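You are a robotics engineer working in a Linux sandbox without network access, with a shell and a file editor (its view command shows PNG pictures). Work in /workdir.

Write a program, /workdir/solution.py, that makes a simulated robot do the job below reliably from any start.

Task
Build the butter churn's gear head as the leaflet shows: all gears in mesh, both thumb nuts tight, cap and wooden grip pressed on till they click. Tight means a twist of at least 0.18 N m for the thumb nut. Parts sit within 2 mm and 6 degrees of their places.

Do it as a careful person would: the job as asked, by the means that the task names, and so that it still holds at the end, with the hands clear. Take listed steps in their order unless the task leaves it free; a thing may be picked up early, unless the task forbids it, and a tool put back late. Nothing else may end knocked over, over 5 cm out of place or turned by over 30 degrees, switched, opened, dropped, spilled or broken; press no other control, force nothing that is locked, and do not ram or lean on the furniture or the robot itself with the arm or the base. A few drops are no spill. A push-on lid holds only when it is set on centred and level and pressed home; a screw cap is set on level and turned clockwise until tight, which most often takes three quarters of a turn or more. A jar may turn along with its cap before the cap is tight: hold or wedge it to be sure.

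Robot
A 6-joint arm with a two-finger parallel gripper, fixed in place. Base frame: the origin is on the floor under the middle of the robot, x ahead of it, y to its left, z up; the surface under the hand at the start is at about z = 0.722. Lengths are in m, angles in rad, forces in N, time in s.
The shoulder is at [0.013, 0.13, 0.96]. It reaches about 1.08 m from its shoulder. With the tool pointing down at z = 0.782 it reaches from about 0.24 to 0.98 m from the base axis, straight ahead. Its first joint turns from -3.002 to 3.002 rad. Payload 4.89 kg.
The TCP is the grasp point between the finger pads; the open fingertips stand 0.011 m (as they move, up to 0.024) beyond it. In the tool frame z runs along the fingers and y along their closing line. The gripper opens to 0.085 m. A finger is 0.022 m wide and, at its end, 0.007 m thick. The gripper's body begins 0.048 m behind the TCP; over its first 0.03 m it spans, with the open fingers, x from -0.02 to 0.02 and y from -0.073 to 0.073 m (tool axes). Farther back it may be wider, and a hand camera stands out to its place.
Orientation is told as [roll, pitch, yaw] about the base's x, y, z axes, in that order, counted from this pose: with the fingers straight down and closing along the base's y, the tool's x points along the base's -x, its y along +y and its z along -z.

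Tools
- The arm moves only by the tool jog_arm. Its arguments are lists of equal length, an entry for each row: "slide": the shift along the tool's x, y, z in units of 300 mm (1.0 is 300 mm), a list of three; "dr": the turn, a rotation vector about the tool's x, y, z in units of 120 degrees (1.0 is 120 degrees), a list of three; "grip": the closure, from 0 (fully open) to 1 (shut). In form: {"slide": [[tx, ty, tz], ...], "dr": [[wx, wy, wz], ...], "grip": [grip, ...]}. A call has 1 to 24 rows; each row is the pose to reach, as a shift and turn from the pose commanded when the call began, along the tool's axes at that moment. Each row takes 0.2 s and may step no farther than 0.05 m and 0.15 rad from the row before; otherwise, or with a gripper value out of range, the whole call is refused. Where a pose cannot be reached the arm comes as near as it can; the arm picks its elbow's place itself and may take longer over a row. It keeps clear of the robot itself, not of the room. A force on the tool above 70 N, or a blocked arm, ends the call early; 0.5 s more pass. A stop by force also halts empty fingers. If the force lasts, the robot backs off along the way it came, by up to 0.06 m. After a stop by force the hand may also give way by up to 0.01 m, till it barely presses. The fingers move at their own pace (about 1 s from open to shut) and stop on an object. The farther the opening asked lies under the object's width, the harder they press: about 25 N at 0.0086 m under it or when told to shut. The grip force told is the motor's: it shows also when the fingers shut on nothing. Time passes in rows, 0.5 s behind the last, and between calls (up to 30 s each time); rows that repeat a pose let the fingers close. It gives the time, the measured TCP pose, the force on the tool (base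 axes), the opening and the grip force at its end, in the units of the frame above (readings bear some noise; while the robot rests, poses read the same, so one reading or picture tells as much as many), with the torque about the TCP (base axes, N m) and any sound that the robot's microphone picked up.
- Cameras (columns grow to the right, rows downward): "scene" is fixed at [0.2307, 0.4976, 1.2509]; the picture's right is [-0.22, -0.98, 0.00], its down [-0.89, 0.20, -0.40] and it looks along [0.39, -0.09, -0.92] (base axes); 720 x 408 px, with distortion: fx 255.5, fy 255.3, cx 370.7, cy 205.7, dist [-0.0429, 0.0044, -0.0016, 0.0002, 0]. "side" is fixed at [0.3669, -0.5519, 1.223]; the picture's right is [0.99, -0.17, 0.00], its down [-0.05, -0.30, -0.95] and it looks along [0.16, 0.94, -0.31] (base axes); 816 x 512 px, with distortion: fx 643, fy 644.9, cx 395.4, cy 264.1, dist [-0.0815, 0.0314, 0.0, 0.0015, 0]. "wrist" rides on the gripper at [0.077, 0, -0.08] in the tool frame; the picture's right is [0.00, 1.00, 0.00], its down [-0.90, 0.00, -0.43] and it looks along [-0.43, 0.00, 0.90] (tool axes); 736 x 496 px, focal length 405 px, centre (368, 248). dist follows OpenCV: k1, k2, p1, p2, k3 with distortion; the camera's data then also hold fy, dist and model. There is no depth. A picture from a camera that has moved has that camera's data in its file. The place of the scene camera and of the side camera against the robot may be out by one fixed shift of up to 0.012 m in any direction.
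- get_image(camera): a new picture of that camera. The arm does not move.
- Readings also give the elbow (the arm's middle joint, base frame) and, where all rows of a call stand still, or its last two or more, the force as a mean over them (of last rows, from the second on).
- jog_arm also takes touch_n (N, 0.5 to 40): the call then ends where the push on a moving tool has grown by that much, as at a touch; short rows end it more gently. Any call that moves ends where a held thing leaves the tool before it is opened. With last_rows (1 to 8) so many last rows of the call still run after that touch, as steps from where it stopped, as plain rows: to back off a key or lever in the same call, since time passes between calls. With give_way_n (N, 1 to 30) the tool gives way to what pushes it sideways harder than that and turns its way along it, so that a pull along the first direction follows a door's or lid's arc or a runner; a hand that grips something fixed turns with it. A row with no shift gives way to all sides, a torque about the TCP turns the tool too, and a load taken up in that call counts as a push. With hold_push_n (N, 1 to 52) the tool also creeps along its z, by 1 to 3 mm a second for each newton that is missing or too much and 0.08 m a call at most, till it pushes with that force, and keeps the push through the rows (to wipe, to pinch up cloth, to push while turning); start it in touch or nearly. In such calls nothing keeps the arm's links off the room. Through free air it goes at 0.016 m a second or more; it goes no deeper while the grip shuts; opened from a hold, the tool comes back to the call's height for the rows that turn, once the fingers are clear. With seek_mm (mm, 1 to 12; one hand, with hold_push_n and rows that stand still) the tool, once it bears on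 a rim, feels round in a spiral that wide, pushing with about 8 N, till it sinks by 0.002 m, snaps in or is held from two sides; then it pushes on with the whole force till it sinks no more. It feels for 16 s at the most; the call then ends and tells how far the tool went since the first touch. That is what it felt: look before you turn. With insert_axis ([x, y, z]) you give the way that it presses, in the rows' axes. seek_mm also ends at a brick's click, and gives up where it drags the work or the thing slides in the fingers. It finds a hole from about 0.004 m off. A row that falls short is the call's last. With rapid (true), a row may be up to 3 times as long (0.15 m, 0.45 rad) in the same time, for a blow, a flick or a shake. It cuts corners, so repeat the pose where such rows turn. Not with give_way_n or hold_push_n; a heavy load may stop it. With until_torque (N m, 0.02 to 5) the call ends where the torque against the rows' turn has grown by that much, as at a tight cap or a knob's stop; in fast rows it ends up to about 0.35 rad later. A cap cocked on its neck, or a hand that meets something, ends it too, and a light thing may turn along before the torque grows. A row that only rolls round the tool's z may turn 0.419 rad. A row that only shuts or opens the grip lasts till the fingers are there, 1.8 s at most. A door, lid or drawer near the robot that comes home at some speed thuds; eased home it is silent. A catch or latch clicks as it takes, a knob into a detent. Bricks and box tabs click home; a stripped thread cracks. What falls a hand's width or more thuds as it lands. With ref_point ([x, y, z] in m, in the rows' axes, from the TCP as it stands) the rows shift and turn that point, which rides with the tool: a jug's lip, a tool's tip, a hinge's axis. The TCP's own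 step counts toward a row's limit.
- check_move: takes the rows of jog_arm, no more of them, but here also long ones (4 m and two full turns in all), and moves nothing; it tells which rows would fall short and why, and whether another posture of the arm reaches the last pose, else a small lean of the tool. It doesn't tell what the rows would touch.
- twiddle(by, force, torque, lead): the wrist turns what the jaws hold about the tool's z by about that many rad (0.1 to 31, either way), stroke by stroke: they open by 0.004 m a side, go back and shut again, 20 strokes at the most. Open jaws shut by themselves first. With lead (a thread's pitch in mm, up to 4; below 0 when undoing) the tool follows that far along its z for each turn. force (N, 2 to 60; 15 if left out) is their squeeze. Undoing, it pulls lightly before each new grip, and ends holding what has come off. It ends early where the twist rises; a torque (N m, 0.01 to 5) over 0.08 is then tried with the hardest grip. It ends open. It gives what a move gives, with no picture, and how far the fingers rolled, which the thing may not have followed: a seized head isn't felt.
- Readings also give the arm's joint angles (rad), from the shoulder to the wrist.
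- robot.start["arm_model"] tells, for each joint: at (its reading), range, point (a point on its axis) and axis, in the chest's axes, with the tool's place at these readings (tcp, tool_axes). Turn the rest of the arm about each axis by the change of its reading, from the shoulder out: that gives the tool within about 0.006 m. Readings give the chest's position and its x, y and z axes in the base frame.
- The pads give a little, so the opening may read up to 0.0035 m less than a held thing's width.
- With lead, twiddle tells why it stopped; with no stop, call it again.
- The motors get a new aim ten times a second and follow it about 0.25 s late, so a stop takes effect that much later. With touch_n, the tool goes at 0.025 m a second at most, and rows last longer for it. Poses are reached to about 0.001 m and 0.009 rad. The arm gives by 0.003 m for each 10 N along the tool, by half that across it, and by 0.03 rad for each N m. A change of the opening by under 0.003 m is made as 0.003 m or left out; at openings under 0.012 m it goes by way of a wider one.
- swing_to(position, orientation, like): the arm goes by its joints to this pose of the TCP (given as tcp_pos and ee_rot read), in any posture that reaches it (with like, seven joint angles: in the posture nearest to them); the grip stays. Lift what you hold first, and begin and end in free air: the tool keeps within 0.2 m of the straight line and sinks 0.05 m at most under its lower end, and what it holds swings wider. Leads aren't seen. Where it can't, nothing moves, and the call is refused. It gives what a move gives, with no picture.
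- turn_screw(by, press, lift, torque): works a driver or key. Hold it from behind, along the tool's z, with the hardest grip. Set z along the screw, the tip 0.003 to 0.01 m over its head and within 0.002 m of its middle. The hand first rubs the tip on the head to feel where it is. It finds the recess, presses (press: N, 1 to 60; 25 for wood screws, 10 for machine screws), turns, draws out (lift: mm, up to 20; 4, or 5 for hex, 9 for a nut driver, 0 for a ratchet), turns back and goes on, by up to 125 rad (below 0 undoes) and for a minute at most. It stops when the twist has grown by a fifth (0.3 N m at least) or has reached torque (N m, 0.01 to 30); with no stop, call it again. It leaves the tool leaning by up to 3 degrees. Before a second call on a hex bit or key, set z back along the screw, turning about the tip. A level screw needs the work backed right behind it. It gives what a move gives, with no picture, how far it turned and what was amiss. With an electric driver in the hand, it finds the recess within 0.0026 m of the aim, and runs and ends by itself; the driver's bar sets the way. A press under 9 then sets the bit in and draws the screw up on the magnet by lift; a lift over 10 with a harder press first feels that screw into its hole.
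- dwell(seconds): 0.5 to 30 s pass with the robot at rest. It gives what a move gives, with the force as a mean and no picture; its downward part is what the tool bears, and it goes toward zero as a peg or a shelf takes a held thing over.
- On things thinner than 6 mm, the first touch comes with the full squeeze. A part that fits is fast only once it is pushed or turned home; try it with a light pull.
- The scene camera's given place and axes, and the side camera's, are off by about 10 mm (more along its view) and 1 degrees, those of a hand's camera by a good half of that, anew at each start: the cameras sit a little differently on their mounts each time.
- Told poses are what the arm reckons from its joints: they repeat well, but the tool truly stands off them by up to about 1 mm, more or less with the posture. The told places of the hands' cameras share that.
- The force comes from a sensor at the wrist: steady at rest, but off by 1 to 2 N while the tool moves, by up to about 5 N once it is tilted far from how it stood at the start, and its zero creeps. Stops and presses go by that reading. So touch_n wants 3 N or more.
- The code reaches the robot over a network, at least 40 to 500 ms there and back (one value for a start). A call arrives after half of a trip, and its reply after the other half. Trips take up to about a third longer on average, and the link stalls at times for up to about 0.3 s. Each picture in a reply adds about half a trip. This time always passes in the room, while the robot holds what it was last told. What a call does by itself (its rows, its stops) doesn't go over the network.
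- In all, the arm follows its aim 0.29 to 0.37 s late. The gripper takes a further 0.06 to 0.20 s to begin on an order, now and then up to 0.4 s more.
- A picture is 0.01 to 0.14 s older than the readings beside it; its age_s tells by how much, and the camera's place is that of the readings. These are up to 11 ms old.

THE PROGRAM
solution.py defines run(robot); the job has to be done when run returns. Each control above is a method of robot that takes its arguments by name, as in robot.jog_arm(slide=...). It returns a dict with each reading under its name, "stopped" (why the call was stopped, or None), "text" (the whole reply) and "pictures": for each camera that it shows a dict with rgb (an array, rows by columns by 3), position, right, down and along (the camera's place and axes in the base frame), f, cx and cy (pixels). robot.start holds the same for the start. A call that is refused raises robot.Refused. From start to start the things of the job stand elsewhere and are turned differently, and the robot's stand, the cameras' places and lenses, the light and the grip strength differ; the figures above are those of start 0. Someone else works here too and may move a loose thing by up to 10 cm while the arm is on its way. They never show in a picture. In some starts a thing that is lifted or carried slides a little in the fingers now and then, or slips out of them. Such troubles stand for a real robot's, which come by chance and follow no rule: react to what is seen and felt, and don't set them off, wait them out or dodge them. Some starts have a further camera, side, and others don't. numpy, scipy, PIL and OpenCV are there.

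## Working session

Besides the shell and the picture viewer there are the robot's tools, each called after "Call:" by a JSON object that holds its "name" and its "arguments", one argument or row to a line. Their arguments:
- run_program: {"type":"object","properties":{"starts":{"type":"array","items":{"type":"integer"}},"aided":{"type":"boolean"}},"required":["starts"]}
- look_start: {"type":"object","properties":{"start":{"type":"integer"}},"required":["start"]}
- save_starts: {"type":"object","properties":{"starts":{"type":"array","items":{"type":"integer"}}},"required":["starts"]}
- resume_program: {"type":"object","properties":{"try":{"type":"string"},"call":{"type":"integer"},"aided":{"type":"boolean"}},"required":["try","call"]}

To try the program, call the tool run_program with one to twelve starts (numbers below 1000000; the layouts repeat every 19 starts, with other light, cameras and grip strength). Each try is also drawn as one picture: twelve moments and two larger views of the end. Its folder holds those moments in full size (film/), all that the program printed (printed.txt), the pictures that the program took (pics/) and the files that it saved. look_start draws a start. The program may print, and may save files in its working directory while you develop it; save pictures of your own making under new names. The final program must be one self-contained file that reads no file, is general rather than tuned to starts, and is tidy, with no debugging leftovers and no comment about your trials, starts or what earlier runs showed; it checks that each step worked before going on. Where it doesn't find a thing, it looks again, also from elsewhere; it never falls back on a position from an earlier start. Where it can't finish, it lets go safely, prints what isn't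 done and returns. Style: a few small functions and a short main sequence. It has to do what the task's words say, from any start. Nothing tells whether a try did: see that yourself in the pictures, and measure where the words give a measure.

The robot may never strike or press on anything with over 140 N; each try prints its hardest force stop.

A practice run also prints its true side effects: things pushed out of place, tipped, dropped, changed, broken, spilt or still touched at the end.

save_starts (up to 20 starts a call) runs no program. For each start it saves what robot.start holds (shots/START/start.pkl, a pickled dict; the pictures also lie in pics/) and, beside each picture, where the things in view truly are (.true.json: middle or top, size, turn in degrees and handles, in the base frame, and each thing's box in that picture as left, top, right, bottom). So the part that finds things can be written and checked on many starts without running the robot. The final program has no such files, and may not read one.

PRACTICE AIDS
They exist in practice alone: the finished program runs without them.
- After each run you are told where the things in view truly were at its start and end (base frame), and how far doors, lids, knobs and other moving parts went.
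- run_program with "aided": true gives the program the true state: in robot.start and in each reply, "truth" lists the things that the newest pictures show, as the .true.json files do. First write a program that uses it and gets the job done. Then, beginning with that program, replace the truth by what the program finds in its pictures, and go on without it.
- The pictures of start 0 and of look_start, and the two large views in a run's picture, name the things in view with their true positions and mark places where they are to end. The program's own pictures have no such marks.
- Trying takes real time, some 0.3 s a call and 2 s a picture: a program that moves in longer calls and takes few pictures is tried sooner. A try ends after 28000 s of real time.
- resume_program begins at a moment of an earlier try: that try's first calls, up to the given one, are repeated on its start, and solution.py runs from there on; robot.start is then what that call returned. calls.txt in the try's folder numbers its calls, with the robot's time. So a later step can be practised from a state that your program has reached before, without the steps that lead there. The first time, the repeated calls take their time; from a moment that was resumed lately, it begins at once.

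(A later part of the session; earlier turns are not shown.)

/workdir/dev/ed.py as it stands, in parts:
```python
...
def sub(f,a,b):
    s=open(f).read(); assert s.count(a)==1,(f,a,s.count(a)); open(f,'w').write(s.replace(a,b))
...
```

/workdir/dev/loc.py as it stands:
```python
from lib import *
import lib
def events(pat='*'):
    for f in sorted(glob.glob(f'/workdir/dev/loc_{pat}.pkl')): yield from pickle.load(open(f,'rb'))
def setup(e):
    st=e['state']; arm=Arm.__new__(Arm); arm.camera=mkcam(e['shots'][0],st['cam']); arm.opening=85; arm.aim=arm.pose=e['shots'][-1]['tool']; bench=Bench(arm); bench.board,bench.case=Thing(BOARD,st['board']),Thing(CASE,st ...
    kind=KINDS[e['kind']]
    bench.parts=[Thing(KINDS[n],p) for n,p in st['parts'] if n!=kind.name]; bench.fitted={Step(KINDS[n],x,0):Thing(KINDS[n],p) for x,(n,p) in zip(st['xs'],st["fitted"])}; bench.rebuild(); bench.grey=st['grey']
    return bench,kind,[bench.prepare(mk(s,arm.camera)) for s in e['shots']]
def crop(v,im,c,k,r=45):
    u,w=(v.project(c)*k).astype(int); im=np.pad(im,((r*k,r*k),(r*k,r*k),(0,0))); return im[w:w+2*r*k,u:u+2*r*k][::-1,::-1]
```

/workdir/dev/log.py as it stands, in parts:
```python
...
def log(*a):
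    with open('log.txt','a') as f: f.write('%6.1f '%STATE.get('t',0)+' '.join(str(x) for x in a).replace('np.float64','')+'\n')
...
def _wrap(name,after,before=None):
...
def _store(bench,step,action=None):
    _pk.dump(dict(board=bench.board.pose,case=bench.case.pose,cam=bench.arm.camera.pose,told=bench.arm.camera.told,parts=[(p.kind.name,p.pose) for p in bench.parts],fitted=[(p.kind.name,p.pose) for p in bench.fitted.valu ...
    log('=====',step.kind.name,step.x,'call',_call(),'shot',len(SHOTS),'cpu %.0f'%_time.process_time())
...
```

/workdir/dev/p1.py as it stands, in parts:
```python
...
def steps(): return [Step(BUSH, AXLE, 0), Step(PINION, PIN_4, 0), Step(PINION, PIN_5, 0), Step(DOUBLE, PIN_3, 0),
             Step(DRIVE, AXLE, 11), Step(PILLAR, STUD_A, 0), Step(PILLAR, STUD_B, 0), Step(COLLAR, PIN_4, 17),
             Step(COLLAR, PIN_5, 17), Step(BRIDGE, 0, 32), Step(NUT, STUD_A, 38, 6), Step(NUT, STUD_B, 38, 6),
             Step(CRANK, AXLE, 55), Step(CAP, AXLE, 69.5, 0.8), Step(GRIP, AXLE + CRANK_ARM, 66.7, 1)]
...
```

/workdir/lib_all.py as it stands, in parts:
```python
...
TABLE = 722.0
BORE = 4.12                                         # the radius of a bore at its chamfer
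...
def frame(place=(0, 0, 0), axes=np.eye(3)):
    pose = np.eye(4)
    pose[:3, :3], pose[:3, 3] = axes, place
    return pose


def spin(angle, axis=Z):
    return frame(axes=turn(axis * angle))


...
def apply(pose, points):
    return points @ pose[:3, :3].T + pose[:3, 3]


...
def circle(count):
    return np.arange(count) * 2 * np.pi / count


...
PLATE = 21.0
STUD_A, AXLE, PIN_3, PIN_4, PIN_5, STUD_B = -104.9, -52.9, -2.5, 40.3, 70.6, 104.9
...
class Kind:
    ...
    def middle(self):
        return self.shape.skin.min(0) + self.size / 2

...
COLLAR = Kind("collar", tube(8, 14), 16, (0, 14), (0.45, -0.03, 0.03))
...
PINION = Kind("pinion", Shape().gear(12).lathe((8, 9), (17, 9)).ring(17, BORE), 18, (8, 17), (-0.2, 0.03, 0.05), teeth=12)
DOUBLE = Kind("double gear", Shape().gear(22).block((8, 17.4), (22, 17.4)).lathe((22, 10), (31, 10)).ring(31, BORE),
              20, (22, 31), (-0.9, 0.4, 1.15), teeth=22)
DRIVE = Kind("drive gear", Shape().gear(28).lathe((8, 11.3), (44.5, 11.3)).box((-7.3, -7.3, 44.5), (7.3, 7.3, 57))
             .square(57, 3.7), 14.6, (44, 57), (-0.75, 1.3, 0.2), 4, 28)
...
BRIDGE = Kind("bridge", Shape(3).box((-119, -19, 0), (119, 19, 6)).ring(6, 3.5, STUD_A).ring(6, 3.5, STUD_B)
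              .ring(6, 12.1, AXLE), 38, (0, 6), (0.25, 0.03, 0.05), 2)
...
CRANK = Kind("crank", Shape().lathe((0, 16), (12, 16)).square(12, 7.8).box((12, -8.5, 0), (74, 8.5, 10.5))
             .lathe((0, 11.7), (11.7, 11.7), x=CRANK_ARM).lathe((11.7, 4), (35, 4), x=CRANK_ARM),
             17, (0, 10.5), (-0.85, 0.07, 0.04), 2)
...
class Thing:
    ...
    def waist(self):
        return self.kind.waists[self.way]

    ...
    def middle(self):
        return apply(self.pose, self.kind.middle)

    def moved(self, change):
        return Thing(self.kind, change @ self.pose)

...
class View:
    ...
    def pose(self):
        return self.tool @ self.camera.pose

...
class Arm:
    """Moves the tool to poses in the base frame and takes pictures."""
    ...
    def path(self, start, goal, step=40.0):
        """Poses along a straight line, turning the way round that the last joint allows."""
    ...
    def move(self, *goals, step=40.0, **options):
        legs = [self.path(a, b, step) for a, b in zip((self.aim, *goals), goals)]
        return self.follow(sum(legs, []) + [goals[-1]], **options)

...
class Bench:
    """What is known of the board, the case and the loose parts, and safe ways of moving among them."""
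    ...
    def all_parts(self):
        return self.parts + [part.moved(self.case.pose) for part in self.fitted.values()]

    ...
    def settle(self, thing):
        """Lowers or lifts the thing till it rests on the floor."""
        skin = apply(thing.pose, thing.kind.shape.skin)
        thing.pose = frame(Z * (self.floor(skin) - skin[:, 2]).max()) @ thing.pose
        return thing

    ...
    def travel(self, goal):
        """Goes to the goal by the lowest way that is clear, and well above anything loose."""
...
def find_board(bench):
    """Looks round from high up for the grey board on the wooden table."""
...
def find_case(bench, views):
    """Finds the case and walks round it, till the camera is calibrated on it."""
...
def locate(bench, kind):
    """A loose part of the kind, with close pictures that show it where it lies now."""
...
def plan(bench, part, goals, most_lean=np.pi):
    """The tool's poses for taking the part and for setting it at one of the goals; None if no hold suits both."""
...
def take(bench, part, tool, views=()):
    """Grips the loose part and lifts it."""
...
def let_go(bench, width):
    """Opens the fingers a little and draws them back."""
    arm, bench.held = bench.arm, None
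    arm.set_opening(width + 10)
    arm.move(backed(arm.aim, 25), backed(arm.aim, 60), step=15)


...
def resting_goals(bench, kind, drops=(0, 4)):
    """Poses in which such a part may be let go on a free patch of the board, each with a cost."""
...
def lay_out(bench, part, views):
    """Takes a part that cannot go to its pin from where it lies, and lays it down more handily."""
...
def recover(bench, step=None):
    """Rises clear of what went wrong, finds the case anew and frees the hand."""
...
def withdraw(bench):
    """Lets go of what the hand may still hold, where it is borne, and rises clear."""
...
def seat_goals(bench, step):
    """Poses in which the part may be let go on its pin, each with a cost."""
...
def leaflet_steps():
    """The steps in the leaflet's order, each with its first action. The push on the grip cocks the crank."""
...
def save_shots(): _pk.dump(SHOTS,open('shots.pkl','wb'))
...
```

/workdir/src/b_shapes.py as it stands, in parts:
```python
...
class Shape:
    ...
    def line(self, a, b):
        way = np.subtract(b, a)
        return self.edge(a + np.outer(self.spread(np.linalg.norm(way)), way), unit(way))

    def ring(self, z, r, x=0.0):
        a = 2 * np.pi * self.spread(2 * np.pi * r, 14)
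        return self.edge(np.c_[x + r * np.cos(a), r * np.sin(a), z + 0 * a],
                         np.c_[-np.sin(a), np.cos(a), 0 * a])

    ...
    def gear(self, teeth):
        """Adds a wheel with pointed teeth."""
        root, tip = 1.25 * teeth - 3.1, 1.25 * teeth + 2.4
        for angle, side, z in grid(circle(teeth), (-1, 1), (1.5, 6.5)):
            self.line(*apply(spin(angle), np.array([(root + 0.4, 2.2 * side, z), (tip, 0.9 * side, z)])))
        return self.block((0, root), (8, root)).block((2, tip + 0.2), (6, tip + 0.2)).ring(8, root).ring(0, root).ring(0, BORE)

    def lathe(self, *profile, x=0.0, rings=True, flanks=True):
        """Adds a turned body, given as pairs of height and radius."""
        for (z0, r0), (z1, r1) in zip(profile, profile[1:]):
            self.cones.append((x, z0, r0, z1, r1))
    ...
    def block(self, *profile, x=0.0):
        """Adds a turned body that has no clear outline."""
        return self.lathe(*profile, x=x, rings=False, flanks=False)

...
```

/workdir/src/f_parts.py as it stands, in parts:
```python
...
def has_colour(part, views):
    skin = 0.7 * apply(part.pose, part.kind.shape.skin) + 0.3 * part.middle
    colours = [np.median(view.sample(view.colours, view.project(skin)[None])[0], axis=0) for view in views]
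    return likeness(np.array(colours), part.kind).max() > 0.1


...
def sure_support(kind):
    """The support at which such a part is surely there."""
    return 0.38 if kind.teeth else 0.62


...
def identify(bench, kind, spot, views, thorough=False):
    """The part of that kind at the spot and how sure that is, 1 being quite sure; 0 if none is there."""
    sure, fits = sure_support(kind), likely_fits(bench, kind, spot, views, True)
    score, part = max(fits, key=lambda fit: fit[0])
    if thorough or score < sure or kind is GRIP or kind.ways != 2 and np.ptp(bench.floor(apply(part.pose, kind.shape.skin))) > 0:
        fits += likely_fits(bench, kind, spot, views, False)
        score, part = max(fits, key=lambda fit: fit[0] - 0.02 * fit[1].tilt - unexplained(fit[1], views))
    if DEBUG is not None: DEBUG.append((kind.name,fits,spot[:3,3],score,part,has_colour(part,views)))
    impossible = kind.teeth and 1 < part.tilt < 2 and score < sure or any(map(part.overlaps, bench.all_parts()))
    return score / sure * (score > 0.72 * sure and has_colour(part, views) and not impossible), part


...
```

```bash
cd /workdir; cat dev/ed.py; cat ev; cat dev/k2.py; cat dev/hooks.py dev/log.py dev/x_drops.py; cat py
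```

```text
import re
def sub(f,a,b):
    s=open(f).read(); assert s.count(a)==1,(f,a,s.count(a)); open(f,'w').write(s.replace(a,b))
def subfun(f,name,new):
    s=open(f).read(); m=re.search(r'^def %s\(.*?\n(?=\n\n\S|\n*\Z)'%name,s,re.S|re.M); assert m,name
    open(f,'w').write(s[:m.start()]+new.strip('\n')+'\n'+s[m.end():])
#!/bin/bash
cd /workdir; (./py dev/c2.py 19 20 21 22 24 25 26 27 38 23 28 > /tmp/a.txt 2>&1 & ./py dev/c2.py 31 32 33 34 35 36 37 50 29 30 > /tmp/b.txt 2>&1; wait; cat /tmp/a.txt /tmp/b.txt)
from loc import *
import sys,time
rng=np.random.default_rng(0); names=sys.argv[2:]
for e in events(sys.argv[1]):
    if names and e['kind'].split()[-1] not in names: continue
    b,kind,V=setup(e); t=e['true']; lib.DEBUG=[]; t0=time.time()
    yaw=np.radians(t['yaw'] if t else 0)*(kind.ways==2)
    s,p=identify(b,kind,frame(e['mid']+rng.normal(0,1.5,3),turn(Z*yaw)),V,True); fits=lib.DEBUG[0][1]
    tl,tt=np.degrees(p.tilt),t['tilt'] if t else -1
    if kind in TUBES: tl,tt=min(tl,180-tl),min(tt,180-tt)
    rows=sorted([(f[0],unexplained(f[1],V),np.degrees(f[1].tilt)) for f in fits],key=lambda r:r[1]-r[0])
    other=[r for r in rows if min(abs(r[2]-np.degrees(p.tilt)),abs(180-r[2]-np.degrees(p.tilt)) if kind in TUBES else 99)>20][:2]
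    bad=abs(tl-tt)>5 or not s
    if bad or names: print('BAD' if bad else '   ',e['run'][-3:],e['shot'],e['kind'],'true',tt,'got %.0f s %.2f'%(tl,s),' '.join('(%.2f u%.2f t%d)'%r for r in rows[:1]+other),'%.0fs'%(time.time()-t0),flush=True)


# ======== dev hooks
import pickle as _pk, time as _time
np.set_printoptions(precision=2,suppress=True,linewidth=200)
SHOTS=[]; STATE={}
_look=Arm.look
def _look2(self):
    reply=self.robot.get_image(camera="wrist"); STATE['truth']=reply.get('truth'); STATE['calls']=STATE.get('calls',0)+1
    v=View(reply["pictures"]["wrist"]["rgb"], self.camera, self.pose, self.opening)
    SHOTS.append(dict(rgb=cv2.imencode('.png',v.rgb)[1],tool=v.tool,opening=v.opening,cam=self.camera.pose.copy(),told=self.camera.told,truth=reply.get('truth'),t=self.reply['time'],tag=STATE.get('tag')))
    return v
Arm.look=_look2
def save_shots(): _pk.dump(SHOTS,open('shots.pkl','wb'))
def tell(arm,label):
    r=arm.reply; print('%6.1f'%r['time'],label,'p',arm.pose[:3,3],'F',arm.force,'M',np.array(r['moment']),'w %.1f'%arm.opening,'g',r['grasp_force'],'|',(r['stopped'] or '')[:60],{k:v for k,v in r.items() if k not in ('stopped','text','time','tcp_pos','ee_rot','ft_force','moment','gripper_width','grasp_force','joint angles','elbow',"joints allow a turn about the tool's z of",'pictures','truth','chest position','chest axes') and not k.startswith('stopped in')} or '')
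KINDS={k.name:k for k in (CASE,BUSH,COLLAR,PILLAR,PINION,DOUBLE,DRIVE,BRIDGE,NUT,CRANK,CAP,GRIP)}
def true_things(start):
    import glob,json
    th={}
    for f in glob.glob(f'/workdir/shots/{start%19}/pics/*.true.json'):
        for t in json.load(open(f))['things']: th[(t['name'],tuple(t['centre']))]=t
    return [from_truth(th[k]) for k in sorted(th)]
def from_truth(t):
    k=KINDS[t['name']]; R=turn(Z*np.radians(t['yaw']))
    if t['tilt']>3: R=(R@turn(-Y*np.radians(t['tilt'])) if t['tilt']>60 else turn(unit(np.array([1.,-1,0]))*np.radians(t['tilt']))@R)
    mid=(k.shape.skin.min(0)+k.shape.skin.max(0))/2
    return Thing(k,frame(1000*np.array(t['centre'])-R@mid,R))

# ======== dev log
def log(*a):
    with open('log.txt','a') as f: f.write('%6.1f '%STATE.get('t',0)+' '.join(str(x) for x in a).replace('np.float64','')+'\n')
def _tr(kind,c):
    m=[t for t in STATE.get('truth') or [] if t['name']==kind.name]
    if not m: return ''
    t=min(m,key=lambda t:np.linalg.norm(1000*np.array(t['centre'])-c)); return 'ERR %s truetilt %d yaw %d'%(np.round(c-1000*np.array(t['centre']),1),t['tilt'],t['yaw'])
def _desc(th,tool=None):
    p=th.pose_at(tool); c=apply(p,th.kind.middle); return '%s %s tilt %.1f yaw %.0f %s'%(th.kind.name,np.round(c,1),np.degrees(angle_between(p[:3,2],Z)),np.degrees(heading_of(p[:3,0])),_tr(th.kind,c))
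def _call(): return STATE['n']+STATE.get('calls',0)
_read=Arm.read
def _read2(self,r):
    _read(self,r); STATE['t']=r['time']; STATE['n']=STATE.get('n',-1)+1
    if r.get('stopped') or r.get('heard'): log('   STOP call',_call(),(r['stopped'] or '')[:100],'HEARD '+r['heard'] if r.get('heard') else '','p',self.pose[:3,3],'F',np.array(r['ft_force']),'w %.1f'%self.opening)
Arm.read=_read2
def _wrap(name,after,before=None):
    f=globals()[name]
    def g(*a,**k):
        st=before(*a,**k) if before else None
        try: r=f(*a,**k)
        except Trouble as e:
            if not getattr(e,'seen',0): log('TROUBLE in',name,e,'call',_call(),'shot',len(SHOTS)); e.seen=1
            raise
        after(st,r,*a,**k); return r
    g.__name__=name; globals()[name]=g
_deg=np.array([1,1,1,57.3,57.3,57.3])
def _store(bench,step,action=None):
    _pk.dump(dict(board=bench.board.pose,case=bench.case.pose,cam=bench.arm.camera.pose,told=bench.arm.camera.told,parts=[(p.kind.name,p.pose) for p in bench.parts],fitted=[(p.kind.name,p.pose) for p in bench.fitted.values()],xs=[s.x for s in bench.fitted],aim=bench.arm.aim,closure=bench.arm.closure,grey=bench.grey),open('state_%d.pkl'%_call(),'wb'))
    log('=====',step.kind.name,step.x,'call',_call(),'shot',len(SHOTS),'cpu %.0f'%_time.process_time())
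_wrap('install',lambda *a:save_shots(),_store)
_wrap('find_case',lambda st,r,b,v:log('case',_desc(b.case),between(b.arm.camera.told,b.arm.camera.pose)*_deg))
_wrap('survey',lambda st,r,b,*a:log('survey shot',len(SHOTS)))
_wrap('scan',lambda st,r,b,*a,**k:log('scan missing',k or '',[k.name for k in st] if len(st)<15 else 'all','->',[k.name for k in b.missing()]) if len(st)<15 or b.missing() else None,lambda b,*a,**k:b.missing())
_wrap('locate',lambda st,r,b,k:log('located',_desc(r[0]),'s %.2f'%support(*r)[0],'shot',len(SHOTS)))
_wrap('plan',lambda st,r,b,part,*a:log('plan way',part.way,r and [round(np.degrees(angle_between(t[:3,2],-Z))) for t in r],r and 'tip %s'%apply(inv(part.pose)@r[0],Z*finger_length(part.kind.width))))
_wrap('reach_for',lambda st,r,b,part,*a:log('reached',between(st,part.pose)*_deg,_desc(part)),lambda b,part,*a:part.pose)
_wrap('take',lambda st,r,b,*a:log('took w %.1f'%b.arm.opening,'F',np.array(b.arm.reply['ft_force'])))
def _hold(st,r,b,v):
    sups=STATE['sups'][-3:]; log(' hold'+(' SLID' if np.argmax(np.array(sups)-(0,.07,.22)) else ''),between(st,b.held.pose)*_deg,'s %.2f/%.2f/%.2f'%tuple(sups),_desc(b.held,v.tool),'shot',len(SHOTS))
_wrap('measure_hold',_hold,lambda b,v:b.held.pose)
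_wrap('measure_case',lambda st,r,b,*a:log(' case',between(st,b.case.pose)*_deg,'s %.2f'%STATE['sups'][-1] if r else 'HIDDEN',_tr(CASE,apply(b.case.pose,CASE.middle))),lambda b,*a:b.case.pose)
_wrap('refind_case',lambda st,r,b,*a:log('REFIND case',between(st,b.case.pose)*_deg,'s',np.array(STATE['sups'][-3:]),_tr(CASE,apply(b.case.pose,CASE.middle)),'shot',len(SHOTS)),lambda b,*a:b.case.pose)
_wrap('let_go',lambda *a:None,lambda b,w:log('let go F',np.array(b.arm.reply['ft_force']),'p',b.arm.pose[:3,3]))
_wrap('inspect',lambda st,r,b,step:log('inspect',*((between(step.seat(b),b.fitted[step].pose)*_deg,_desc(b.fitted[step].moved(b.case.pose))) if step in b.fitted else ('NONE',)),'s %.2f'%STATE['sups'][-1],'shot',len(SHOTS)))
_wrap('remedy',lambda st,r,b,step,*a:r and log('remedy',r.__name__,'call',_call()))
for _n in ('set_down','true_up'): _wrap(_n,lambda *a:None,lambda *a,_n=_n:log(_n.upper()))
for _n in ('thread_on','tighten','press','fit','recover'): _wrap(_n,lambda *a:None)
_support=support
def support(*a,**k):
    r=_support(*a,**k); STATE['sups']=STATE.get('sups',[])[-5:]+[r[0]]; return r
_run=run
def run(robot):
    t0=_time.time()
    try: _run(robot)
    finally: save_shots(); log('end real %.0f cpu %.0f'%(_time.time()-t0,_time.process_time()))

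# ======== stress test: every part is dropped once on its way
_rng=np.random.default_rng(); _dropped=set(); _fit=fit
def fit(bench,step):
    STATE['bench']=bench; STATE['step']=step
    try: _fit(bench,step)
    finally: STATE['drop']=None
_follow=Arm.follow
def _follow2(self,path,**o):
    b=STATE.get('bench')
    if b and b.held and not o and STATE['step'] not in _dropped and self.closure==1:
        if STATE.get('drop') is None: STATE['drop']=int(_rng.uniform(2,24))
        k=STATE['drop']
        if k<len(path):
            _dropped.add(STATE['step']); _follow(self,path[:max(k-6,0)]); rows=path[max(k-6,0):k+4]; j=k-max(k-6,0)
            steps=np.array([between(self.aim,p) for p in rows]); g=1-(b.held.kind.width+6)/WIDE_OPEN
            self.read(self.robot.jog_arm(slide=(steps[:,:3]/300).tolist(),dr=(steps[:,3:]/np.radians(120)).tolist(),grip=[1.0 if i<j else g for i in range(len(rows))])); self.aim=rows[-1]
            log('DROP',b.held.kind.name,'at',path[k][:3,3]); _follow(self,[self.aim]*2)
            raise Trouble('dropped')
        STATE['drop']=k-len(path)
    return _follow(self,path,**o)
Arm.follow=_follow2
_remedy=remedy
def remedy(*a):
    r=_remedy(*a)
    return None if r and r.__name__=='tighten' else r
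_locate=locate
def locate(bench,kind):
    try: return _locate(bench,kind)
    except Trouble as t:
        STATE['lost']=STATE.get('lost',0)+1
        if STATE['lost']>1: log('GIVING UP'); raise SystemExit
        raise
_run2=run
def run(robot):
    with suppress(SystemExit): _run2(robot)
_ns=Bench.note_seated
Bench.note_seated=lambda self,step: self.rebuild() if step.kind is NUT else _ns(self,step)
#!/bin/bash
export PYTHONPATH=/workdir/dev:$PYTHONPATH OMP_NUM_THREADS=1 OPENBLAS_NUM_THREADS=1
cd /workdir && exec python "$@"
```

```bash
cd /workdir; rm -rf src_021 src_022 src_023; cp -r src src_037; cat > /tmp/e1.py <<'E'
import sys; sys.path.insert(0,'dev')
from ed import *
sub('src/b_shapes.py','''            self.line(*apply(spin(angle), np.array([(root + 0.4, 2.2 * side, z), (tip, 0.9 * side, z)])))
        return self.block((0, root), (8, root)).block((2, tip + 0.2), (6, tip + 0.2)).ring(8, root).ring(0, root).ring(0, BORE)
''','''            self.line(*apply(spin(angle), np.array([(root + 0.4, 2.2 * side, z), (tip, 0.9 * side, z)])))
        for angle in circle(teeth):
            self.line(*apply(spin(angle), np.array([(tip + 0.25, 0, 1), (tip + 0.25, 0, 7)])))
        self.block((0, root), (8, root)).block((2, tip + 0.2), (6, tip + 0.2))
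        return self.ring(8, root).ring(0, root).ring(0, BORE)
''')
sub('src/f_parts.py','''    impossible = kind.teeth and 1 < part.tilt < 2 and score < sure or any(map(part.overlaps, bench.all_parts()))
    return score / sure * (score > 0.72 * sure and has_colour(part, views) and not impossible), part
''','''    likely = score > 0.72 * sure and has_colour(part, views) and not any(map(part.overlaps, bench.all_parts()))
    return likely * score / sure, part
''')
sub('src/f_parts.py','return 0.38 if kind.teeth else 0.62','return 0.36 if kind.teeth else 0.62')
E
python /tmp/e1.py; cat dev/lib.py dev/c2.py; (./ev > /tmp/ev.txt 2>&1 &) 
```

```text
"""all src + hooks as a module"""
import glob,os
exec(compile(''.join(open(f).read() for f in sorted(glob.glob('/workdir/src/[a-z]_*.py')))+open('/workdir/dev/hooks.py').read(),'/workdir/lib_all.py','exec'))
open('/workdir/lib_all.py','w').write(''.join(open(f).read() for f in sorted(glob.glob('/workdir/src/[a-z]_*.py')))+open('/workdir/dev/hooks.py').read())
from sheet import *
def draw(view,things,im=None,k=1,col=(0,255,0),others=()):
    im=cv2.resize(gam(view.rgb,.8),None,fx=k,fy=k,interpolation=cv2.INTER_CUBIC) if im is None else im
    for t in things:
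        for p in view.edges(t,others)[1]:
            u,v=np.round((p+.5)*k-.5).astype(int); im[v,u]=col
    return im
import pickle
def shots(run):
    return pickle.load(open(glob.glob(f'/workdir/runs/{run}/shots.pkl')[0],'rb'))
def mkcam(s,pose=None):
    cam=Camera.__new__(Camera); cam.pose,cam.told,cam.focal,cam.centre=s['cam'] if pose is None else pose,s['told'],404.6,np.array([368,248.]); return cam
def mk(s,cam=None): return View(cv2.imdecode(s['rgb'],1),cam or mkcam(s),s['tool'],s['opening'])
class FakeArm: opening=85; 
def bench_of(run):
    S=shots(run); b,c,cam=pickle.load(open(glob.glob(f'/workdir/runs/{run}/state.pkl')[0],'rb'))[:3]
    arm=Arm.__new__(Arm); arm.camera=mkcam(S[0],cam); arm.opening=85; bench=Bench(arm); bench.board,bench.case=Thing(BOARD,b),Thing(CASE,c)
    def view(s):
        return bench.prepare(mk(s,arm.camera))
    return bench,S,view
def small(im,k=.5): return cv2.resize(im,None,fx=k,fy=k,interpolation=cv2.INTER_AREA)[::-1,::-1]
def shade(v,im): im=im.copy(); im[v.ignored>0]=(im[v.ignored>0]*.6+np.array([0,0,70])).astype(np.uint8); return im
def bench_at(run,call):
    S=shots(run); st=pickle.load(open(f'/workdir/runs/{run}/state_{call}.pkl','rb'))
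    arm=Arm.__new__(Arm); arm.camera=mkcam(S[-1],st['cam']); arm.opening=85; arm.aim=arm.pose=st['aim']; bench=Bench(arm); bench.board,bench.case=Thing(BOARD,st['board']),Thing(CASE,st['case'])
    bench.parts=[Thing(KINDS[n],p) for n,p in st['parts']]; bench.fitted={Step(KINDS[n],0,0):Thing(KINDS[n],p) for k,(n,p) in enumerate(st["fitted"])}; bench.rebuild(); bench.grey=st['grey']
    return bench,S,lambda i:bench.prepare(mk(S[i-1],arm.camera))
import lib
from lib import *
import os,time,sys
for d in sorted(glob.glob('/workdir/runs/01[5679]*')):
    r=os.path.basename(d)
    if not os.path.exists(d+'/state.pkl') or (sys.argv[1:] and not any(r.endswith(a) for a in sys.argv[1:])): continue
    bench,S,view=bench_of(r); V=[view(s) for s in S if s['tag']=='survey']; lib.DEBUG=[]
    T=list({(t['name'],tuple(np.round(t['centre'],2))):t for s in S for t in s['truth'] if t['name'] in KINDS and t['name']!='gear case'}.values())
    t0=time.time(); scan(bench,V,apply(bench.board.pose,np.array([0,-110,0.])),560); out=[]; sc=[]
    for t in T:
        c=1000*np.array(t['centre']); m=[p for p in bench.parts if p.kind.name==t['name'] and np.linalg.norm(p.middle-c)<15]
        if not m: out.append('MISS %s t%d %s'%(t['name'],t['tilt'],[('%.2f'%x[3],x[5]) for x in lib.DEBUG if x[0]==t['name'] and np.linalg.norm(x[2][:2]-c[:2])<30])); continue
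        p=m[0]; e=np.linalg.norm(p.middle-c); tl=np.degrees(p.tilt); tt=t['tilt']
        if p.kind in TUBES: tl,tt=min(tl,180-tl),min(tt,180-tt)
        s=[x[3] for x in lib.DEBUG if x[4] is p][0]; sc.append(s)
        if e>2.5 or abs(tl-tt)>4 or s<(.33 if p.kind.teeth else .5): out.append('%s e%.1f t%d/%d s%.2f'%(t['name'],e,tl,tt,s))
    false=[(x[0][:6],round(x[3],2)) for x in lib.DEBUG if x[5] and x[3]>(.3 if KINDS[x[0]].teeth else .45) and not any(t['name']==x[0] and np.linalg.norm(x[4].middle-1000*np.array(t['centre']))<15 for t in T)]
    print(r[4:],'%.0fs'%(time.time()-t0),len(bench.parts),'; '.join(out),'FALSE' if false else '',str(false).replace('np.float64','') if false else '',flush=True)
```

```bash
cd /workdir; cat > dev/x_awkward.py <<'E'

# ======== harness: parts are put in awkward places and have to be made fit to be carried to their pins
_wrap('drag_clear',lambda *a:None,lambda *a:log('DRAG'))
_rng=np.random.default_rng()
def awkward_goals(bench,kind):
    if kind.ways==2:
        half=19 if kind is BRIDGE else 16
        return [(0,bench.case.pose@frame((x-kind.middle[0],s*(52+half+2),30))) for s in (-1,) for x in (0,20,-20)]+[(1,bench.case.pose@frame((x-kind.middle[0],(52+half+2),30))) for x in (0,20,-20)]
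    return None
def put_awkwardly(bench,kind):
    arm=bench.arm; part,views=locate(bench,kind)
    if kind.ways==2:
        grasp=plan(bench,part,awkward_goals(bench,kind))
        if not grasp: return log('NO AWKWARD PLAN')
        take(bench,part,grasp[0],views); bench.travel(frame(30*Z)@grasp[1]); arm.move(grasp[1],step=10)
    else:
        spot=resting_goals(bench,kind)[0][1][:3,3]*(1,1,0)+(0,0,TABLE+9)
        goals=[(0,frame(6*Z)@bench.settle(Thing(kind,frame(spot)@spin(yaw)@spin(t,Y)@frame(-kind.middle))).pose) for yaw in circle(12) for t in (1.9,-1.9)]
        for part.way in (0,1):
            grasp=plan(bench,part,goals)
            if grasp: break
        else: return log('NO AWKWARD PLAN')
        take(bench,part,grasp[0],views); bench.travel(frame(50*Z)@grasp[1]); arm.move(grasp[1],step=5,touch_n=5)
    bench.parts.append(bench.settle(bench.held.moved(arm.pose))); let_go(bench,bench.held.waist.width); log('PUT',kind.name)
def run(robot):
    bench=Bench(Arm(robot)); steps={s.kind:s for s,_ in leaflet_steps()}
    try:
        find_case(bench,find_board(bench))
        for kind in (BRIDGE,CRANK,PINION,DOUBLE,DRIVE):
            _store(bench,steps[kind])
            try:
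                put_awkwardly(bench,kind)
                target=bench.parts[-1].middle
                for k in range(5):
                    if kind is PINION:
                        bench.parts=[p for p in bench.parts if p.kind is not PINION or np.linalg.norm(p.middle-target)<80]+[Thing(COLLAR,p.pose) for p in bench.parts if p.kind is PINION and np.linalg.norm(p.middle-target)>=80]
                    part,views=locate(bench,kind)
                    goals=[(0,bench.case.pose@frame((AXLE,0,PLATE+56)))] if kind is CRANK else seat_goals(bench,steps[kind])
                    if plan(bench,part,goals,1.15): log('FIT TO GO',kind.name,'after',k); print('ok',kind.name,k); break
                    lay_out(bench,part,views); target=bench.parts[-1].middle
                else: log('STUCK',kind.name); print('stuck',kind.name)
            except Trouble as t:
                print('trouble',kind.name,t); recover(bench)
            save_shots()
    finally: save_shots()
    withdraw(bench)
E
sleep 560; cat /tmp/a.txt /tmp/b.txt
```

```text
start19 108s 15   
start20 97s 15 thumb nut e1.0 t39/45 s0.84  
start21 62s 15   
start22 48s 15   
start24 114s 15 collar e0.6 t85/90 s0.63; thumb nut e1.3 t9/14 s0.76  
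start25 88s 15 axle cap e4.8 t1/0 s0.89  
start31 72s 15 pillar e0.8 t84/90 s0.62  
start32 77s 15   
start33 82s 15   
start34 76s 15 pillar e1.3 t81/90 s0.78  
start35 120s 15   
start36 66s 15  FALSE [('collar', (0.47))]
start37 53s 15 pinion e2.6 t0/0 s0.39; thumb nut e2.8 t89/90 s0.57 FALSE [('collar', (0.55))]
```

```bash
cd /workdir; sleep 480; cat /tmp/a.txt /tmp/b.txt
```

```text
start19 108s 15   
start20 97s 15 thumb nut e1.0 t39/45 s0.84  
start21 62s 15   
start22 48s 15   
start24 114s 15 collar e0.6 t85/90 s0.63; thumb nut e1.3 t9/14 s0.76  
start25 88s 15 axle cap e4.8 t1/0 s0.89  
start26 119s 15 pinion e1.2 t0/0 s0.31  
start27 54s 15  FALSE [('collar', (0.49))]
start38 70s 15   
start23 58s 15   
start28 44s 15 collar e3.0 t1/0 s0.71  
start31 72s 15 pillar e0.8 t84/90 s0.62  
start32 77s 15   
start33 82s 15   
start34 76s 15 pillar e1.3 t81/90 s0.78  
start35 120s 15   
start36 66s 15  FALSE [('collar', (0.47))]
start37 53s 15 pinion e2.6 t0/0 s0.39; thumb nut e2.8 t89/90 s0.57 FALSE [('collar', (0.55))]
start50 59s 15   
start29 78s 15   
start30 55s 15 collar e3.0 t88/90 s0.63  
```

```bash
cd /workdir; ls dev/loc_*.pkl; cat dev/loc.py | head -40; (timeout 560 ./py dev/k2.py '*' pinion > /tmp/a.txt 2>&1 & timeout 560 ./py dev/k2.py '*' gear > /tmp/b.txt 2>&1; wait); cat /tmp/a.txt /tmp/b.txt | cut -c1-130
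```

```text
dev/loc_035_start120.pkl
dev/loc_035_start126.pkl
dev/loc_035_start127.pkl
dev/loc_035_start129.pkl
dev/loc_035_start131.pkl
dev/loc_035_start174.pkl
dev/loc_036_start133.pkl
dev/loc_036_start134.pkl
dev/loc_036_start135.pkl
dev/loc_036_start138.pkl
dev/loc_036_start140.pkl
dev/loc_036_start141.pkl
from lib import *
import lib
def events(pat='*'):
    for f in sorted(glob.glob(f'/workdir/dev/loc_{pat}.pkl')): yield from pickle.load(open(f,'rb'))
def setup(e):
    st=e['state']; arm=Arm.__new__(Arm); arm.camera=mkcam(e['shots'][0],st['cam']); arm.opening=85; arm.aim=arm.pose=e['shots'][-1]['tool']; bench=Bench(arm); bench.board,bench.case=Thing(BOARD,st['board']),Thing(CASE,st['case'])
    kind=KINDS[e['kind']]
    bench.parts=[Thing(KINDS[n],p) for n,p in st['parts'] if n!=kind.name]; bench.fitted={Step(KINDS[n],x,0):Thing(KINDS[n],p) for x,(n,p) in zip(st['xs'],st["fitted"])}; bench.rebuild(); bench.grey=st['grey']
    return bench,kind,[bench.prepare(mk(s,arm.camera)) for s in e['shots']]
def crop(v,im,c,k,r=45):
    u,w=(v.project(c)*k).astype(int); im=np.pad(im,((r*k,r*k),(r*k,r*k),(0,0))); return im[w:w+2*r*k,u:u+2*r*k][::-1,::-1]
    120 39 pinion true 0 got 0 s 1.41 (0.51 u0.29 t0) (0.00 u0.37 t179) 4s
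    120 46 pinion true 0 got 0 s 1.41 (0.51 u0.29 t0) 4s
    126 39 pinion true 0 got 0 s 1.49 (0.54 u0.29 t0) 4s
    126 46 pinion true 0 got 0 s 1.58 (0.57 u0.33 t0) 4s
    127 31 pinion true 0 got 0 s 1.36 (0.49 u0.27 t0) (0.00 u0.36 t178) 4s
    127 38 pinion true 0 got 0 s 1.36 (0.49 u0.28 t0) 4s
    129 31 pinion true 0 got 0 s 1.21 (0.44 u0.30 t0) (0.00 u0.39 t179) 4s
    129 38 pinion true 20 got 20 s 1.42 (0.51 u0.33 t19) 5s
    131 56 pinion true 0 got 0 s 1.51 (0.54 u0.23 t0) (0.00 u0.37 t179) 4s
    131 63 pinion true 16 got 16 s 1.45 (0.52 u0.36 t15) 4s
    174 31 pinion true 22 got 22 s 1.43 (0.52 u0.25 t21) (0.15 u0.38 t0) (0.00 u0.43 t0) 4s
    174 38 pinion true 30 got 30 s 1.39 (0.50 u0.31 t30) (0.17 u0.43 t1) (0.16 u0.45 t1) 4s
    133 32 pinion true 0 got 0 s 1.44 (0.52 u0.28 t0) 4s
    133 41 pinion true 1 got 0 s 1.52 (0.55 u0.32 t0) (0.00 u0.39 t177) 4s
    133 48 pinion true 0 got 0 s 1.41 (0.51 u0.32 t0) (0.00 u0.39 t179) 4s
    133 57 pinion true 0 got 0 s 1.36 (0.49 u0.27 t0) 4s
    134 32 pinion true 0 got 0 s 1.22 (0.44 u0.37 t0) 4s
    134 41 pinion true 133 got 132 s 1.02 (0.37 u0.25 t131) (0.00 u0.47 t1) (0.00 u0.47 t1) 4s
    134 49 pinion true 0 got 0 s 1.33 (0.48 u0.29 t0) 4s
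    134 68 pinion true 133 got 132 s 1.11 (0.40 u0.18 t132) (0.11 u0.48 t0) (0.00 u0.47 t0) 4s
    134 74 pinion true 133 got 133 s 1.02 (0.37 u0.25 t132) (0.00 u0.42 t3) (0.00 u0.49 t1) 4s
    134 96 pinion true 133 got 130 s 0.94 (0.34 u0.24 t130) (0.00 u0.45 t1) (0.00 u0.45 t0) 4s
    134 118 pinion true 133 got 133 s 1.03 (0.37 u0.26 t132) (0.00 u0.46 t0) (0.00 u0.46 t0) 4s
    135 38 pinion true 19 got 18 s 1.43 (0.51 u0.34 t18) (0.00 u0.46 t163) 4s
    135 45 pinion true 17 got 17 s 1.55 (0.56 u0.33 t17) 4s
    135 52 pinion true 0 got 0 s 1.30 (0.47 u0.27 t0) 4s
    135 61 pinion true 0 got 1 s 1.67 (0.60 u0.31 t0) 4s
    138 40 pinion true 0 got 0 s 1.44 (0.52 u0.27 t0) 4s
    138 49 pinion true 180 got 179 s 1.62 (0.58 u0.21 t178) (0.16 u0.41 t0) (0.00 u0.36 t2) 4s
    138 55 pinion true 180 got 179 s 1.60 (0.58 u0.21 t178) (0.18 u0.40 t0) (0.00 u0.41 t1) 4s
    138 61 pinion true 180 got 179 s 1.59 (0.57 u0.20 t178) (0.00 u0.36 t2) (0.00 u0.38 t1) 4s
    138 67 pinion true 180 got 179 s 1.62 (0.58 u0.21 t178) (0.14 u0.40 t0) (0.00 u0.39 t0) 4s
    140 40 pinion true 0 got 0 s 1.54 (0.56 u0.25 t0) 4s
    140 47 pinion true 0 got 0 s 1.44 (0.52 u0.26 t0) 4s
    140 54 pinion true 0 got 0 s 1.27 (0.46 u0.26 t0) (0.00 u0.35 t179) 4s
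    140 63 pinion true 0 got 0 s 1.26 (0.45 u0.29 t0) 4s
    140 72 pinion true 0 got 0 s 1.47 (0.53 u0.32 t0) 4s
    141 40 pinion true 0 got 0 s 1.48 (0.53 u0.24 t0) (0.00 u0.38 t179) 4s
    141 47 pinion true 0 got 0 s 1.30 (0.47 u0.24 t0) 4s
    141 54 pinion true 0 got 0 s 1.47 (0.53 u0.30 t0) (0.00 u0.41 t179) 4s
    141 75 pinion true 0 got 0 s 1.47 (0.53 u0.26 t0) (0.00 u0.42 t179) (0.00 u0.42 t179) 4s
    120 53 double gear true 0 got 0 s 1.51 (0.54 u0.42 t0) 8s
    120 60 drive gear true 0 got 0 s 1.55 (0.56 u0.16 t0) 14s
    126 53 double gear true 0 got 0 s 1.70 (0.61 u0.46 t0) 7s
    126 60 drive gear true 0 got 0 s 1.77 (0.64 u0.14 t0) 15s
    127 45 double gear true 0 got 0 s 1.52 (0.55 u0.41 t0) 8s
    127 52 drive gear true 0 got 0 s 1.54 (0.56 u0.16 t0) 14s
    129 45 double gear true 0 got 0 s 1.50 (0.54 u0.44 t0) 8s
    129 52 drive gear true 0 got 0 s 1.53 (0.55 u0.19 t0) 13s
    131 70 double gear true 0 got 0 s 1.70 (0.61 u0.42 t0) 7s
    131 79 double gear true 0 got 0 s 1.72 (0.62 u0.38 t0) 7s
    131 88 double gear true 0 got 0 s 1.65 (0.60 u0.38 t0) 7s
    131 95 drive gear true 0 got 0 s 1.75 (0.63 u0.13 t0) 14s
    174 45 double gear true 0 got 0 s 1.66 (0.60 u0.45 t0) 7s
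    174 52 drive gear true 0 got 0 s 1.70 (0.61 u0.14 t0) 14s
    133 64 double gear true 0 got 0 s 1.65 (0.59 u0.46 t0) 7s
    133 73 double gear true 0 got 0 s 1.60 (0.57 u0.45 t0) 7s
    133 80 double gear true 0 got 0 s 1.62 (0.58 u0.44 t0) 7s
    133 89 double gear true 0 got 0 s 1.63 (0.59 u0.46 t0) 6s
    133 96 drive gear true 0 got 0 s 1.60 (0.58 u0.15 t0) 12s
    133 105 drive gear true 0 got 0 s 1.59 (0.57 u0.15 t0) 12s
    133 114 drive gear true 0 got 0 s 1.59 (0.57 u0.15 t0) 13s
    135 68 double gear true 0 got 0 s 1.66 (0.60 u0.40 t0) 7s
    135 77 double gear true 0 got 0 s 1.66 (0.60 u0.42 t0) 7s
    135 86 double gear true 7 got 6 s 1.73 (0.62 u0.49 t6) 7s
    135 93 drive gear true 0 got 0 s 1.67 (0.60 u0.14 t0) 13s
    135 100 drive gear true 0 got 0 s 1.64 (0.59 u0.15 t0) 13s
    140 79 double gear true 0 got 0 s 1.58 (0.57 u0.40 t0) 7s
    140 100 double gear true 0 got 0 s 1.59 (0.57 u0.42 t0) 7s
    140 107 drive gear true 0 got 0 s 1.68 (0.61 u0.14 t0) 13s
    140 116 drive gear true 0 got 0 s 1.60 (0.58 u0.12 t0) 13s
    141 82 double gear true 0 got 0 s 1.63 (0.59 u0.44 t0) 7s
    141 89 drive gear true 0 got 0 s 1.63 (0.59 u0.15 t0) 14s
    141 98 drive gear true 0 got 0 s 1.70 (0.61 u0.18 t0) 13s
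```

```bash
cd /workdir; ./build dev/hooks.py dev/log.py dev/x_awkward.py; python -m py_compile solution.py && echo ok; ls runs | tail -8; df -h /workdir | tail -1; free -m
```

```text
ok
036_start140
036_start141
037_start193
037_start194
037_start199
037_start201
037_start204
037_start206
/dev/vda        252G  5.7G   76G   7% /
               total        used        free      shared  buff/cache   available
Mem:            3984         304        3747          13         111        3679
Swap:              0           0           0
```

Call:
{"name": "run_program", "arguments": {
  "starts": [215,216,217,221],
  "aided": true
}}

```text
start 215: the program ran to its end; ended at 1333 s after 371 calls; force stops 0; side effects: none; picture: runs/038_start215/film.png
truly, at the start (base frame, m): gear case middle [0.559, 0.432, 0.781], turned -153.0 degrees; wide bush middle [0.479, 0.269, 0.732], turned 143.0 degrees; pinion middle [0.696, 0.191, 0.739], turned -21.0 degrees; collar middle [0.738, 0.068, 0.738], turned 52.0 degrees; pinion middle [0.835, 0.108, 0.739], turned -32.0 degrees; collar middle [0.621, 0.118, 0.729], turned -114.0 degrees; double gear middle [0.439, 0.669, 0.746], turned -51.0 degrees; drive gear middle [0.205, 0.676, 0.76], turned 33.0 degrees; pillar middle [0.37, 0.485, 0.747], turned -149.0 degrees; pillar middle [0.812, 0.312, 0.747], turned 69.0 degrees; bridge middle [0.771, 0.275, 0.746], turned -45.0 degrees; crank middle [0.254, 0.761, 0.749], turned -25.0 degrees; thumb nut middle [0.761, 0.413, 0.738], turned -17.0 degrees; thumb nut middle [0.572, 0.194, 0.738], turned 122.0 degrees; axle cap middle [0.572, 0.613, 0.739], turned 125.0 degrees; wooden grip middle [0.351, 0.73, 0.744], turned -166.0 degrees
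truly, at the end (base frame, m): gear case middle [0.566, 0.425, 0.781], turned -157.0 degrees; wide bush middle [0.479, 0.269, 0.732], turned 143.0 degrees; pinion middle [0.273, 0.561, 0.739], turned -65.0 degrees; collar middle [0.738, 0.068, 0.738], turned 52.0 degrees; pinion middle [0.835, 0.108, 0.739], turned -32.0 degrees; collar middle [0.621, 0.118, 0.729], turned -114.0 degrees; double gear middle [0.305, 0.641, 0.746], turned -30.0 degrees; drive gear middle [0.587, 0.268, 0.76], turned 0.0 degrees; pillar middle [0.37, 0.485, 0.747], turned -149.0 degrees; pillar middle [0.812, 0.312, 0.747], turned 69.0 degrees; bridge middle [0.506, 0.523, 0.734], turned -157.0 degrees; crank middle [0.559, 0.503, 0.752], turned -151.0 degrees; thumb nut middle [0.761, 0.413, 0.738], turned -17.0 degrees; thumb nut middle [0.572, 0.194, 0.738], turned 122.0 degrees; axle cap middle [0.572, 0.613, 0.739], turned 125.0 degrees; wooden grip middle [0.349, 0.736, 0.744], turned 114.0 degrees
ok bridge 1
trouble crank the crank is nowhere to be seen
trouble pinion the arm stopped on its way (stopped in row 6: the held thing left the tool; the commanded pose is now the measured one)
ok double gear 1
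ok drive gear 0

start 216: the program ran to its end; ended at 1395 s after 391 calls; force stops 0; side effects: none; picture: runs/038_start216/film.png
truly, at the start (base frame, m): gear case middle [0.508, 0.414, 0.779], turned -158.0 degrees; wide bush middle [0.476, 0.673, 0.737], turned 56.0 degrees; pinion middle [0.95, 0.258, 0.739], turned -14.0 degrees; collar middle [0.879, 0.16, 0.738], turned -131.0 degrees; pinion middle [0.752, 0.489, 0.739], turned -154.0 degrees; collar middle [0.811, 0.209, 0.738], turned 149.0 degrees; double gear middle [0.366, 0.493, 0.746], turned 21.0 degrees; drive gear middle [0.432, 0.739, 0.76], turned -112.0 degrees; pillar middle [0.622, 0.349, 0.747], turned -35.0 degrees; pillar middle [0.646, 0.559, 0.747], turned 2.0 degrees; bridge middle [0.86, 0.262, 0.746], turned -44.0 degrees; crank middle [0.27, 0.717, 0.749], turned -125.0 degrees; thumb nut middle [0.854, 0.03, 0.738], turned -8.0 degrees; thumb nut middle [0.596, 0.291, 0.738], turned 94.0 degrees; axle cap middle [0.721, 0.43, 0.739], turned -69.0 degrees; wooden grip middle [0.224, 0.588, 0.741], turned -92.0 degrees
truly, at the end (base frame, m): gear case middle [0.508, 0.408, 0.779], turned -155.0 degrees; wide bush middle [0.476, 0.673, 0.737], turned 56.0 degrees; pinion middle [0.95, 0.258, 0.739], turned -14.0 degrees; collar middle [0.879, 0.16, 0.738], turned -131.0 degrees; pinion middle [0.752, 0.489, 0.739], turned -154.0 degrees; collar middle [0.811, 0.209, 0.738], turned 149.0 degrees; double gear middle [0.385, 0.632, 0.749], turned -129.0 degrees; drive gear middle [0.706, 0.211, 0.76], turned -90.0 degrees; pillar middle [0.622, 0.349, 0.747], turned -35.0 degrees; pillar middle [0.646, 0.559, 0.747], turned 2.0 degrees; bridge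 middle [0.395, 0.436, 0.734], turned -155.0 degrees; crank middle [0.533, 0.574, 0.749], turned -161.0 degrees; thumb nut middle [0.854, 0.03, 0.738], turned -8.0 degrees; thumb nut middle [0.596, 0.291, 0.738], turned 94.0 degrees; axle cap middle [0.721, 0.43, 0.739], turned -69.0 degrees; wooden grip middle [0.225, 0.587, 0.741], turned -86.0 degrees
trouble bridge the bridge is nowhere to be seen
ok crank 1
ok pinion 0
ok double gear 0
ok drive gear 1

start 217: the program ran to its end; ended at 641 s after 173 calls; force stops 0; side effects: none; picture: runs/038_start217/film.png
truly, at the start (base frame, m): gear case middle [0.502, 0.467, 0.781], turned -122.0 degrees; wide bush middle [0.675, 0.356, 0.737], turned -36.0 degrees; pinion middle [0.831, 0.097, 0.739], turned -149.0 degrees; collar middle [0.642, 0.198, 0.738], turned 24.0 degrees; pinion middle [0.753, 0.475, 0.739], turned 63.0 degrees; collar middle [0.651, 0.381, 0.738], turned -156.0 degrees; double gear middle [0.346, 0.607, 0.746], turned -10.0 degrees; drive gear middle [0.444, 0.75, 0.76], turned 62.0 degrees; pillar middle [0.795, 0.427, 0.747], turned -118.0 degrees; pillar middle [0.674, 0.539, 0.747], turned -44.0 degrees; bridge middle [0.83, 0.279, 0.746], turned -45.0 degrees; crank middle [0.238, 0.737, 0.749], turned 36.0 degrees; thumb nut middle [0.605, 0.269, 0.738], turned -154.0 degrees; thumb nut middle [0.579, 0.231, 0.73], turned 127.0 degrees; axle cap middle [0.232, 0.576, 0.73], turned 131.0 degrees; wooden grip middle [0.655, 0.462, 0.744], turned 158.0 degrees
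truly, at the end (base frame, m): gear case middle [0.502, 0.467, 0.781], turned -122.0 degrees; wide bush middle [0.675, 0.356, 0.737], turned -36.0 degrees; pinion middle [0.831, 0.097, 0.739], turned -149.0 degrees; collar middle [0.642, 0.198, 0.738], turned 24.0 degrees; pinion middle [0.753, 0.475, 0.739], turned 63.0 degrees; collar middle [0.651, 0.381, 0.738], turned -156.0 degrees; double gear middle [0.773, 0.135, 0.748], turned -165.0 degrees; drive gear middle [0.339, 0.653, 0.76], turned 0.0 degrees; pillar middle [0.795, 0.427, 0.747], turned -118.0 degrees; pillar middle [0.674, 0.539, 0.747], turned -44.0 degrees; bridge middle [0.366, 0.507, 0.734], turned -118.0 degrees; crank middle [0.416, 0.528, 0.749], turned -122.0 degrees; thumb nut middle [0.605, 0.269, 0.738], turned -154.0 degrees; thumb nut middle [0.579, 0.231, 0.73], turned 127.0 degrees; axle cap middle [0.232, 0.576, 0.73], turned 131.0 degrees; wooden grip middle [0.657, 0.468, 0.744], turned 78.0 degrees
ok bridge 1
ok crank 1
ok pinion 0
ok double gear 0
ok drive gear 0

start 221: the program ran to its end; ended at 736 s after 220 calls; force stops 0; side effects: none; picture: runs/038_start221/film.png
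truly, at the start (base frame, m): gear case middle [0.609, 0.445, 0.779], turned 55.0 degrees; wide bush middle [0.78, 0.51, 0.737], turned -33.0 degrees; pinion middle [0.847, 0.296, 0.739], turned -30.0 degrees; collar middle [0.661, 0.305, 0.738], turned 133.0 degrees; pinion middle [0.953, 0.059, 0.739], turned 153.0 degrees; collar middle [1.001, 0.318, 0.738], turned 19.0 degrees; double gear middle [0.577, 0.757, 0.746], turned -143.0 degrees; drive gear middle [0.435, 0.677, 0.76], turned 22.0 degrees; pillar middle [0.702, 0.337, 0.747], turned 148.0 degrees; pillar middle [0.878, 0.045, 0.731], turned 133.0 degrees; bridge middle [0.946, 0.294, 0.746], turned -46.0 degrees; crank middle [0.467, 0.814, 0.749], turned 148.0 degrees; thumb nut middle [0.937, 0.207, 0.738], turned -172.0 degrees; thumb nut middle [1.04, 0.161, 0.738], turned -52.0 degrees; axle cap middle [0.729, 0.605, 0.739], turned -53.0 degrees; wooden grip middle [0.689, 0.656, 0.744], turned 125.0 degrees
truly, at the end (base frame, m): gear case middle [0.609, 0.445, 0.779], turned 55.0 degrees; wide bush middle [0.78, 0.51, 0.737], turned -33.0 degrees; pinion middle [0.847, 0.296, 0.739], turned -30.0 degrees; collar middle [0.661, 0.305, 0.738], turned 133.0 degrees; pinion middle [0.953, 0.059, 0.739], turned 153.0 degrees; collar middle [1.001, 0.318, 0.738], turned 19.0 degrees; double gear middle [0.483, 0.546, 0.746], turned -134.0 degrees; drive gear middle [0.435, 0.677, 0.76], turned 22.0 degrees; pillar middle [0.702, 0.337, 0.747], turned 148.0 degrees; pillar middle [0.878, 0.045, 0.731], turned 133.0 degrees; bridge middle [0.586, 0.277, 0.731], turned 54.0 degrees; crank middle [0.717, 0.422, 0.749], turned 56.0 degrees; thumb nut middle [0.937, 0.207, 0.738], turned -172.0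 degrees; thumb nut middle [1.04, 0.161, 0.738], turned -52.0 degrees; axle cap middle [0.729, 0.605, 0.739], turned -53.0 degrees; wooden grip middle [0.684, 0.653, 0.744], turned -155.0 degrees
ok bridge 4
ok crank 1
ok pinion 0
ok double gear 1
trouble drive gear the arm stopped on its way (stopped in row 6: the held thing left the tool; the commanded pose is now the measured one)
```

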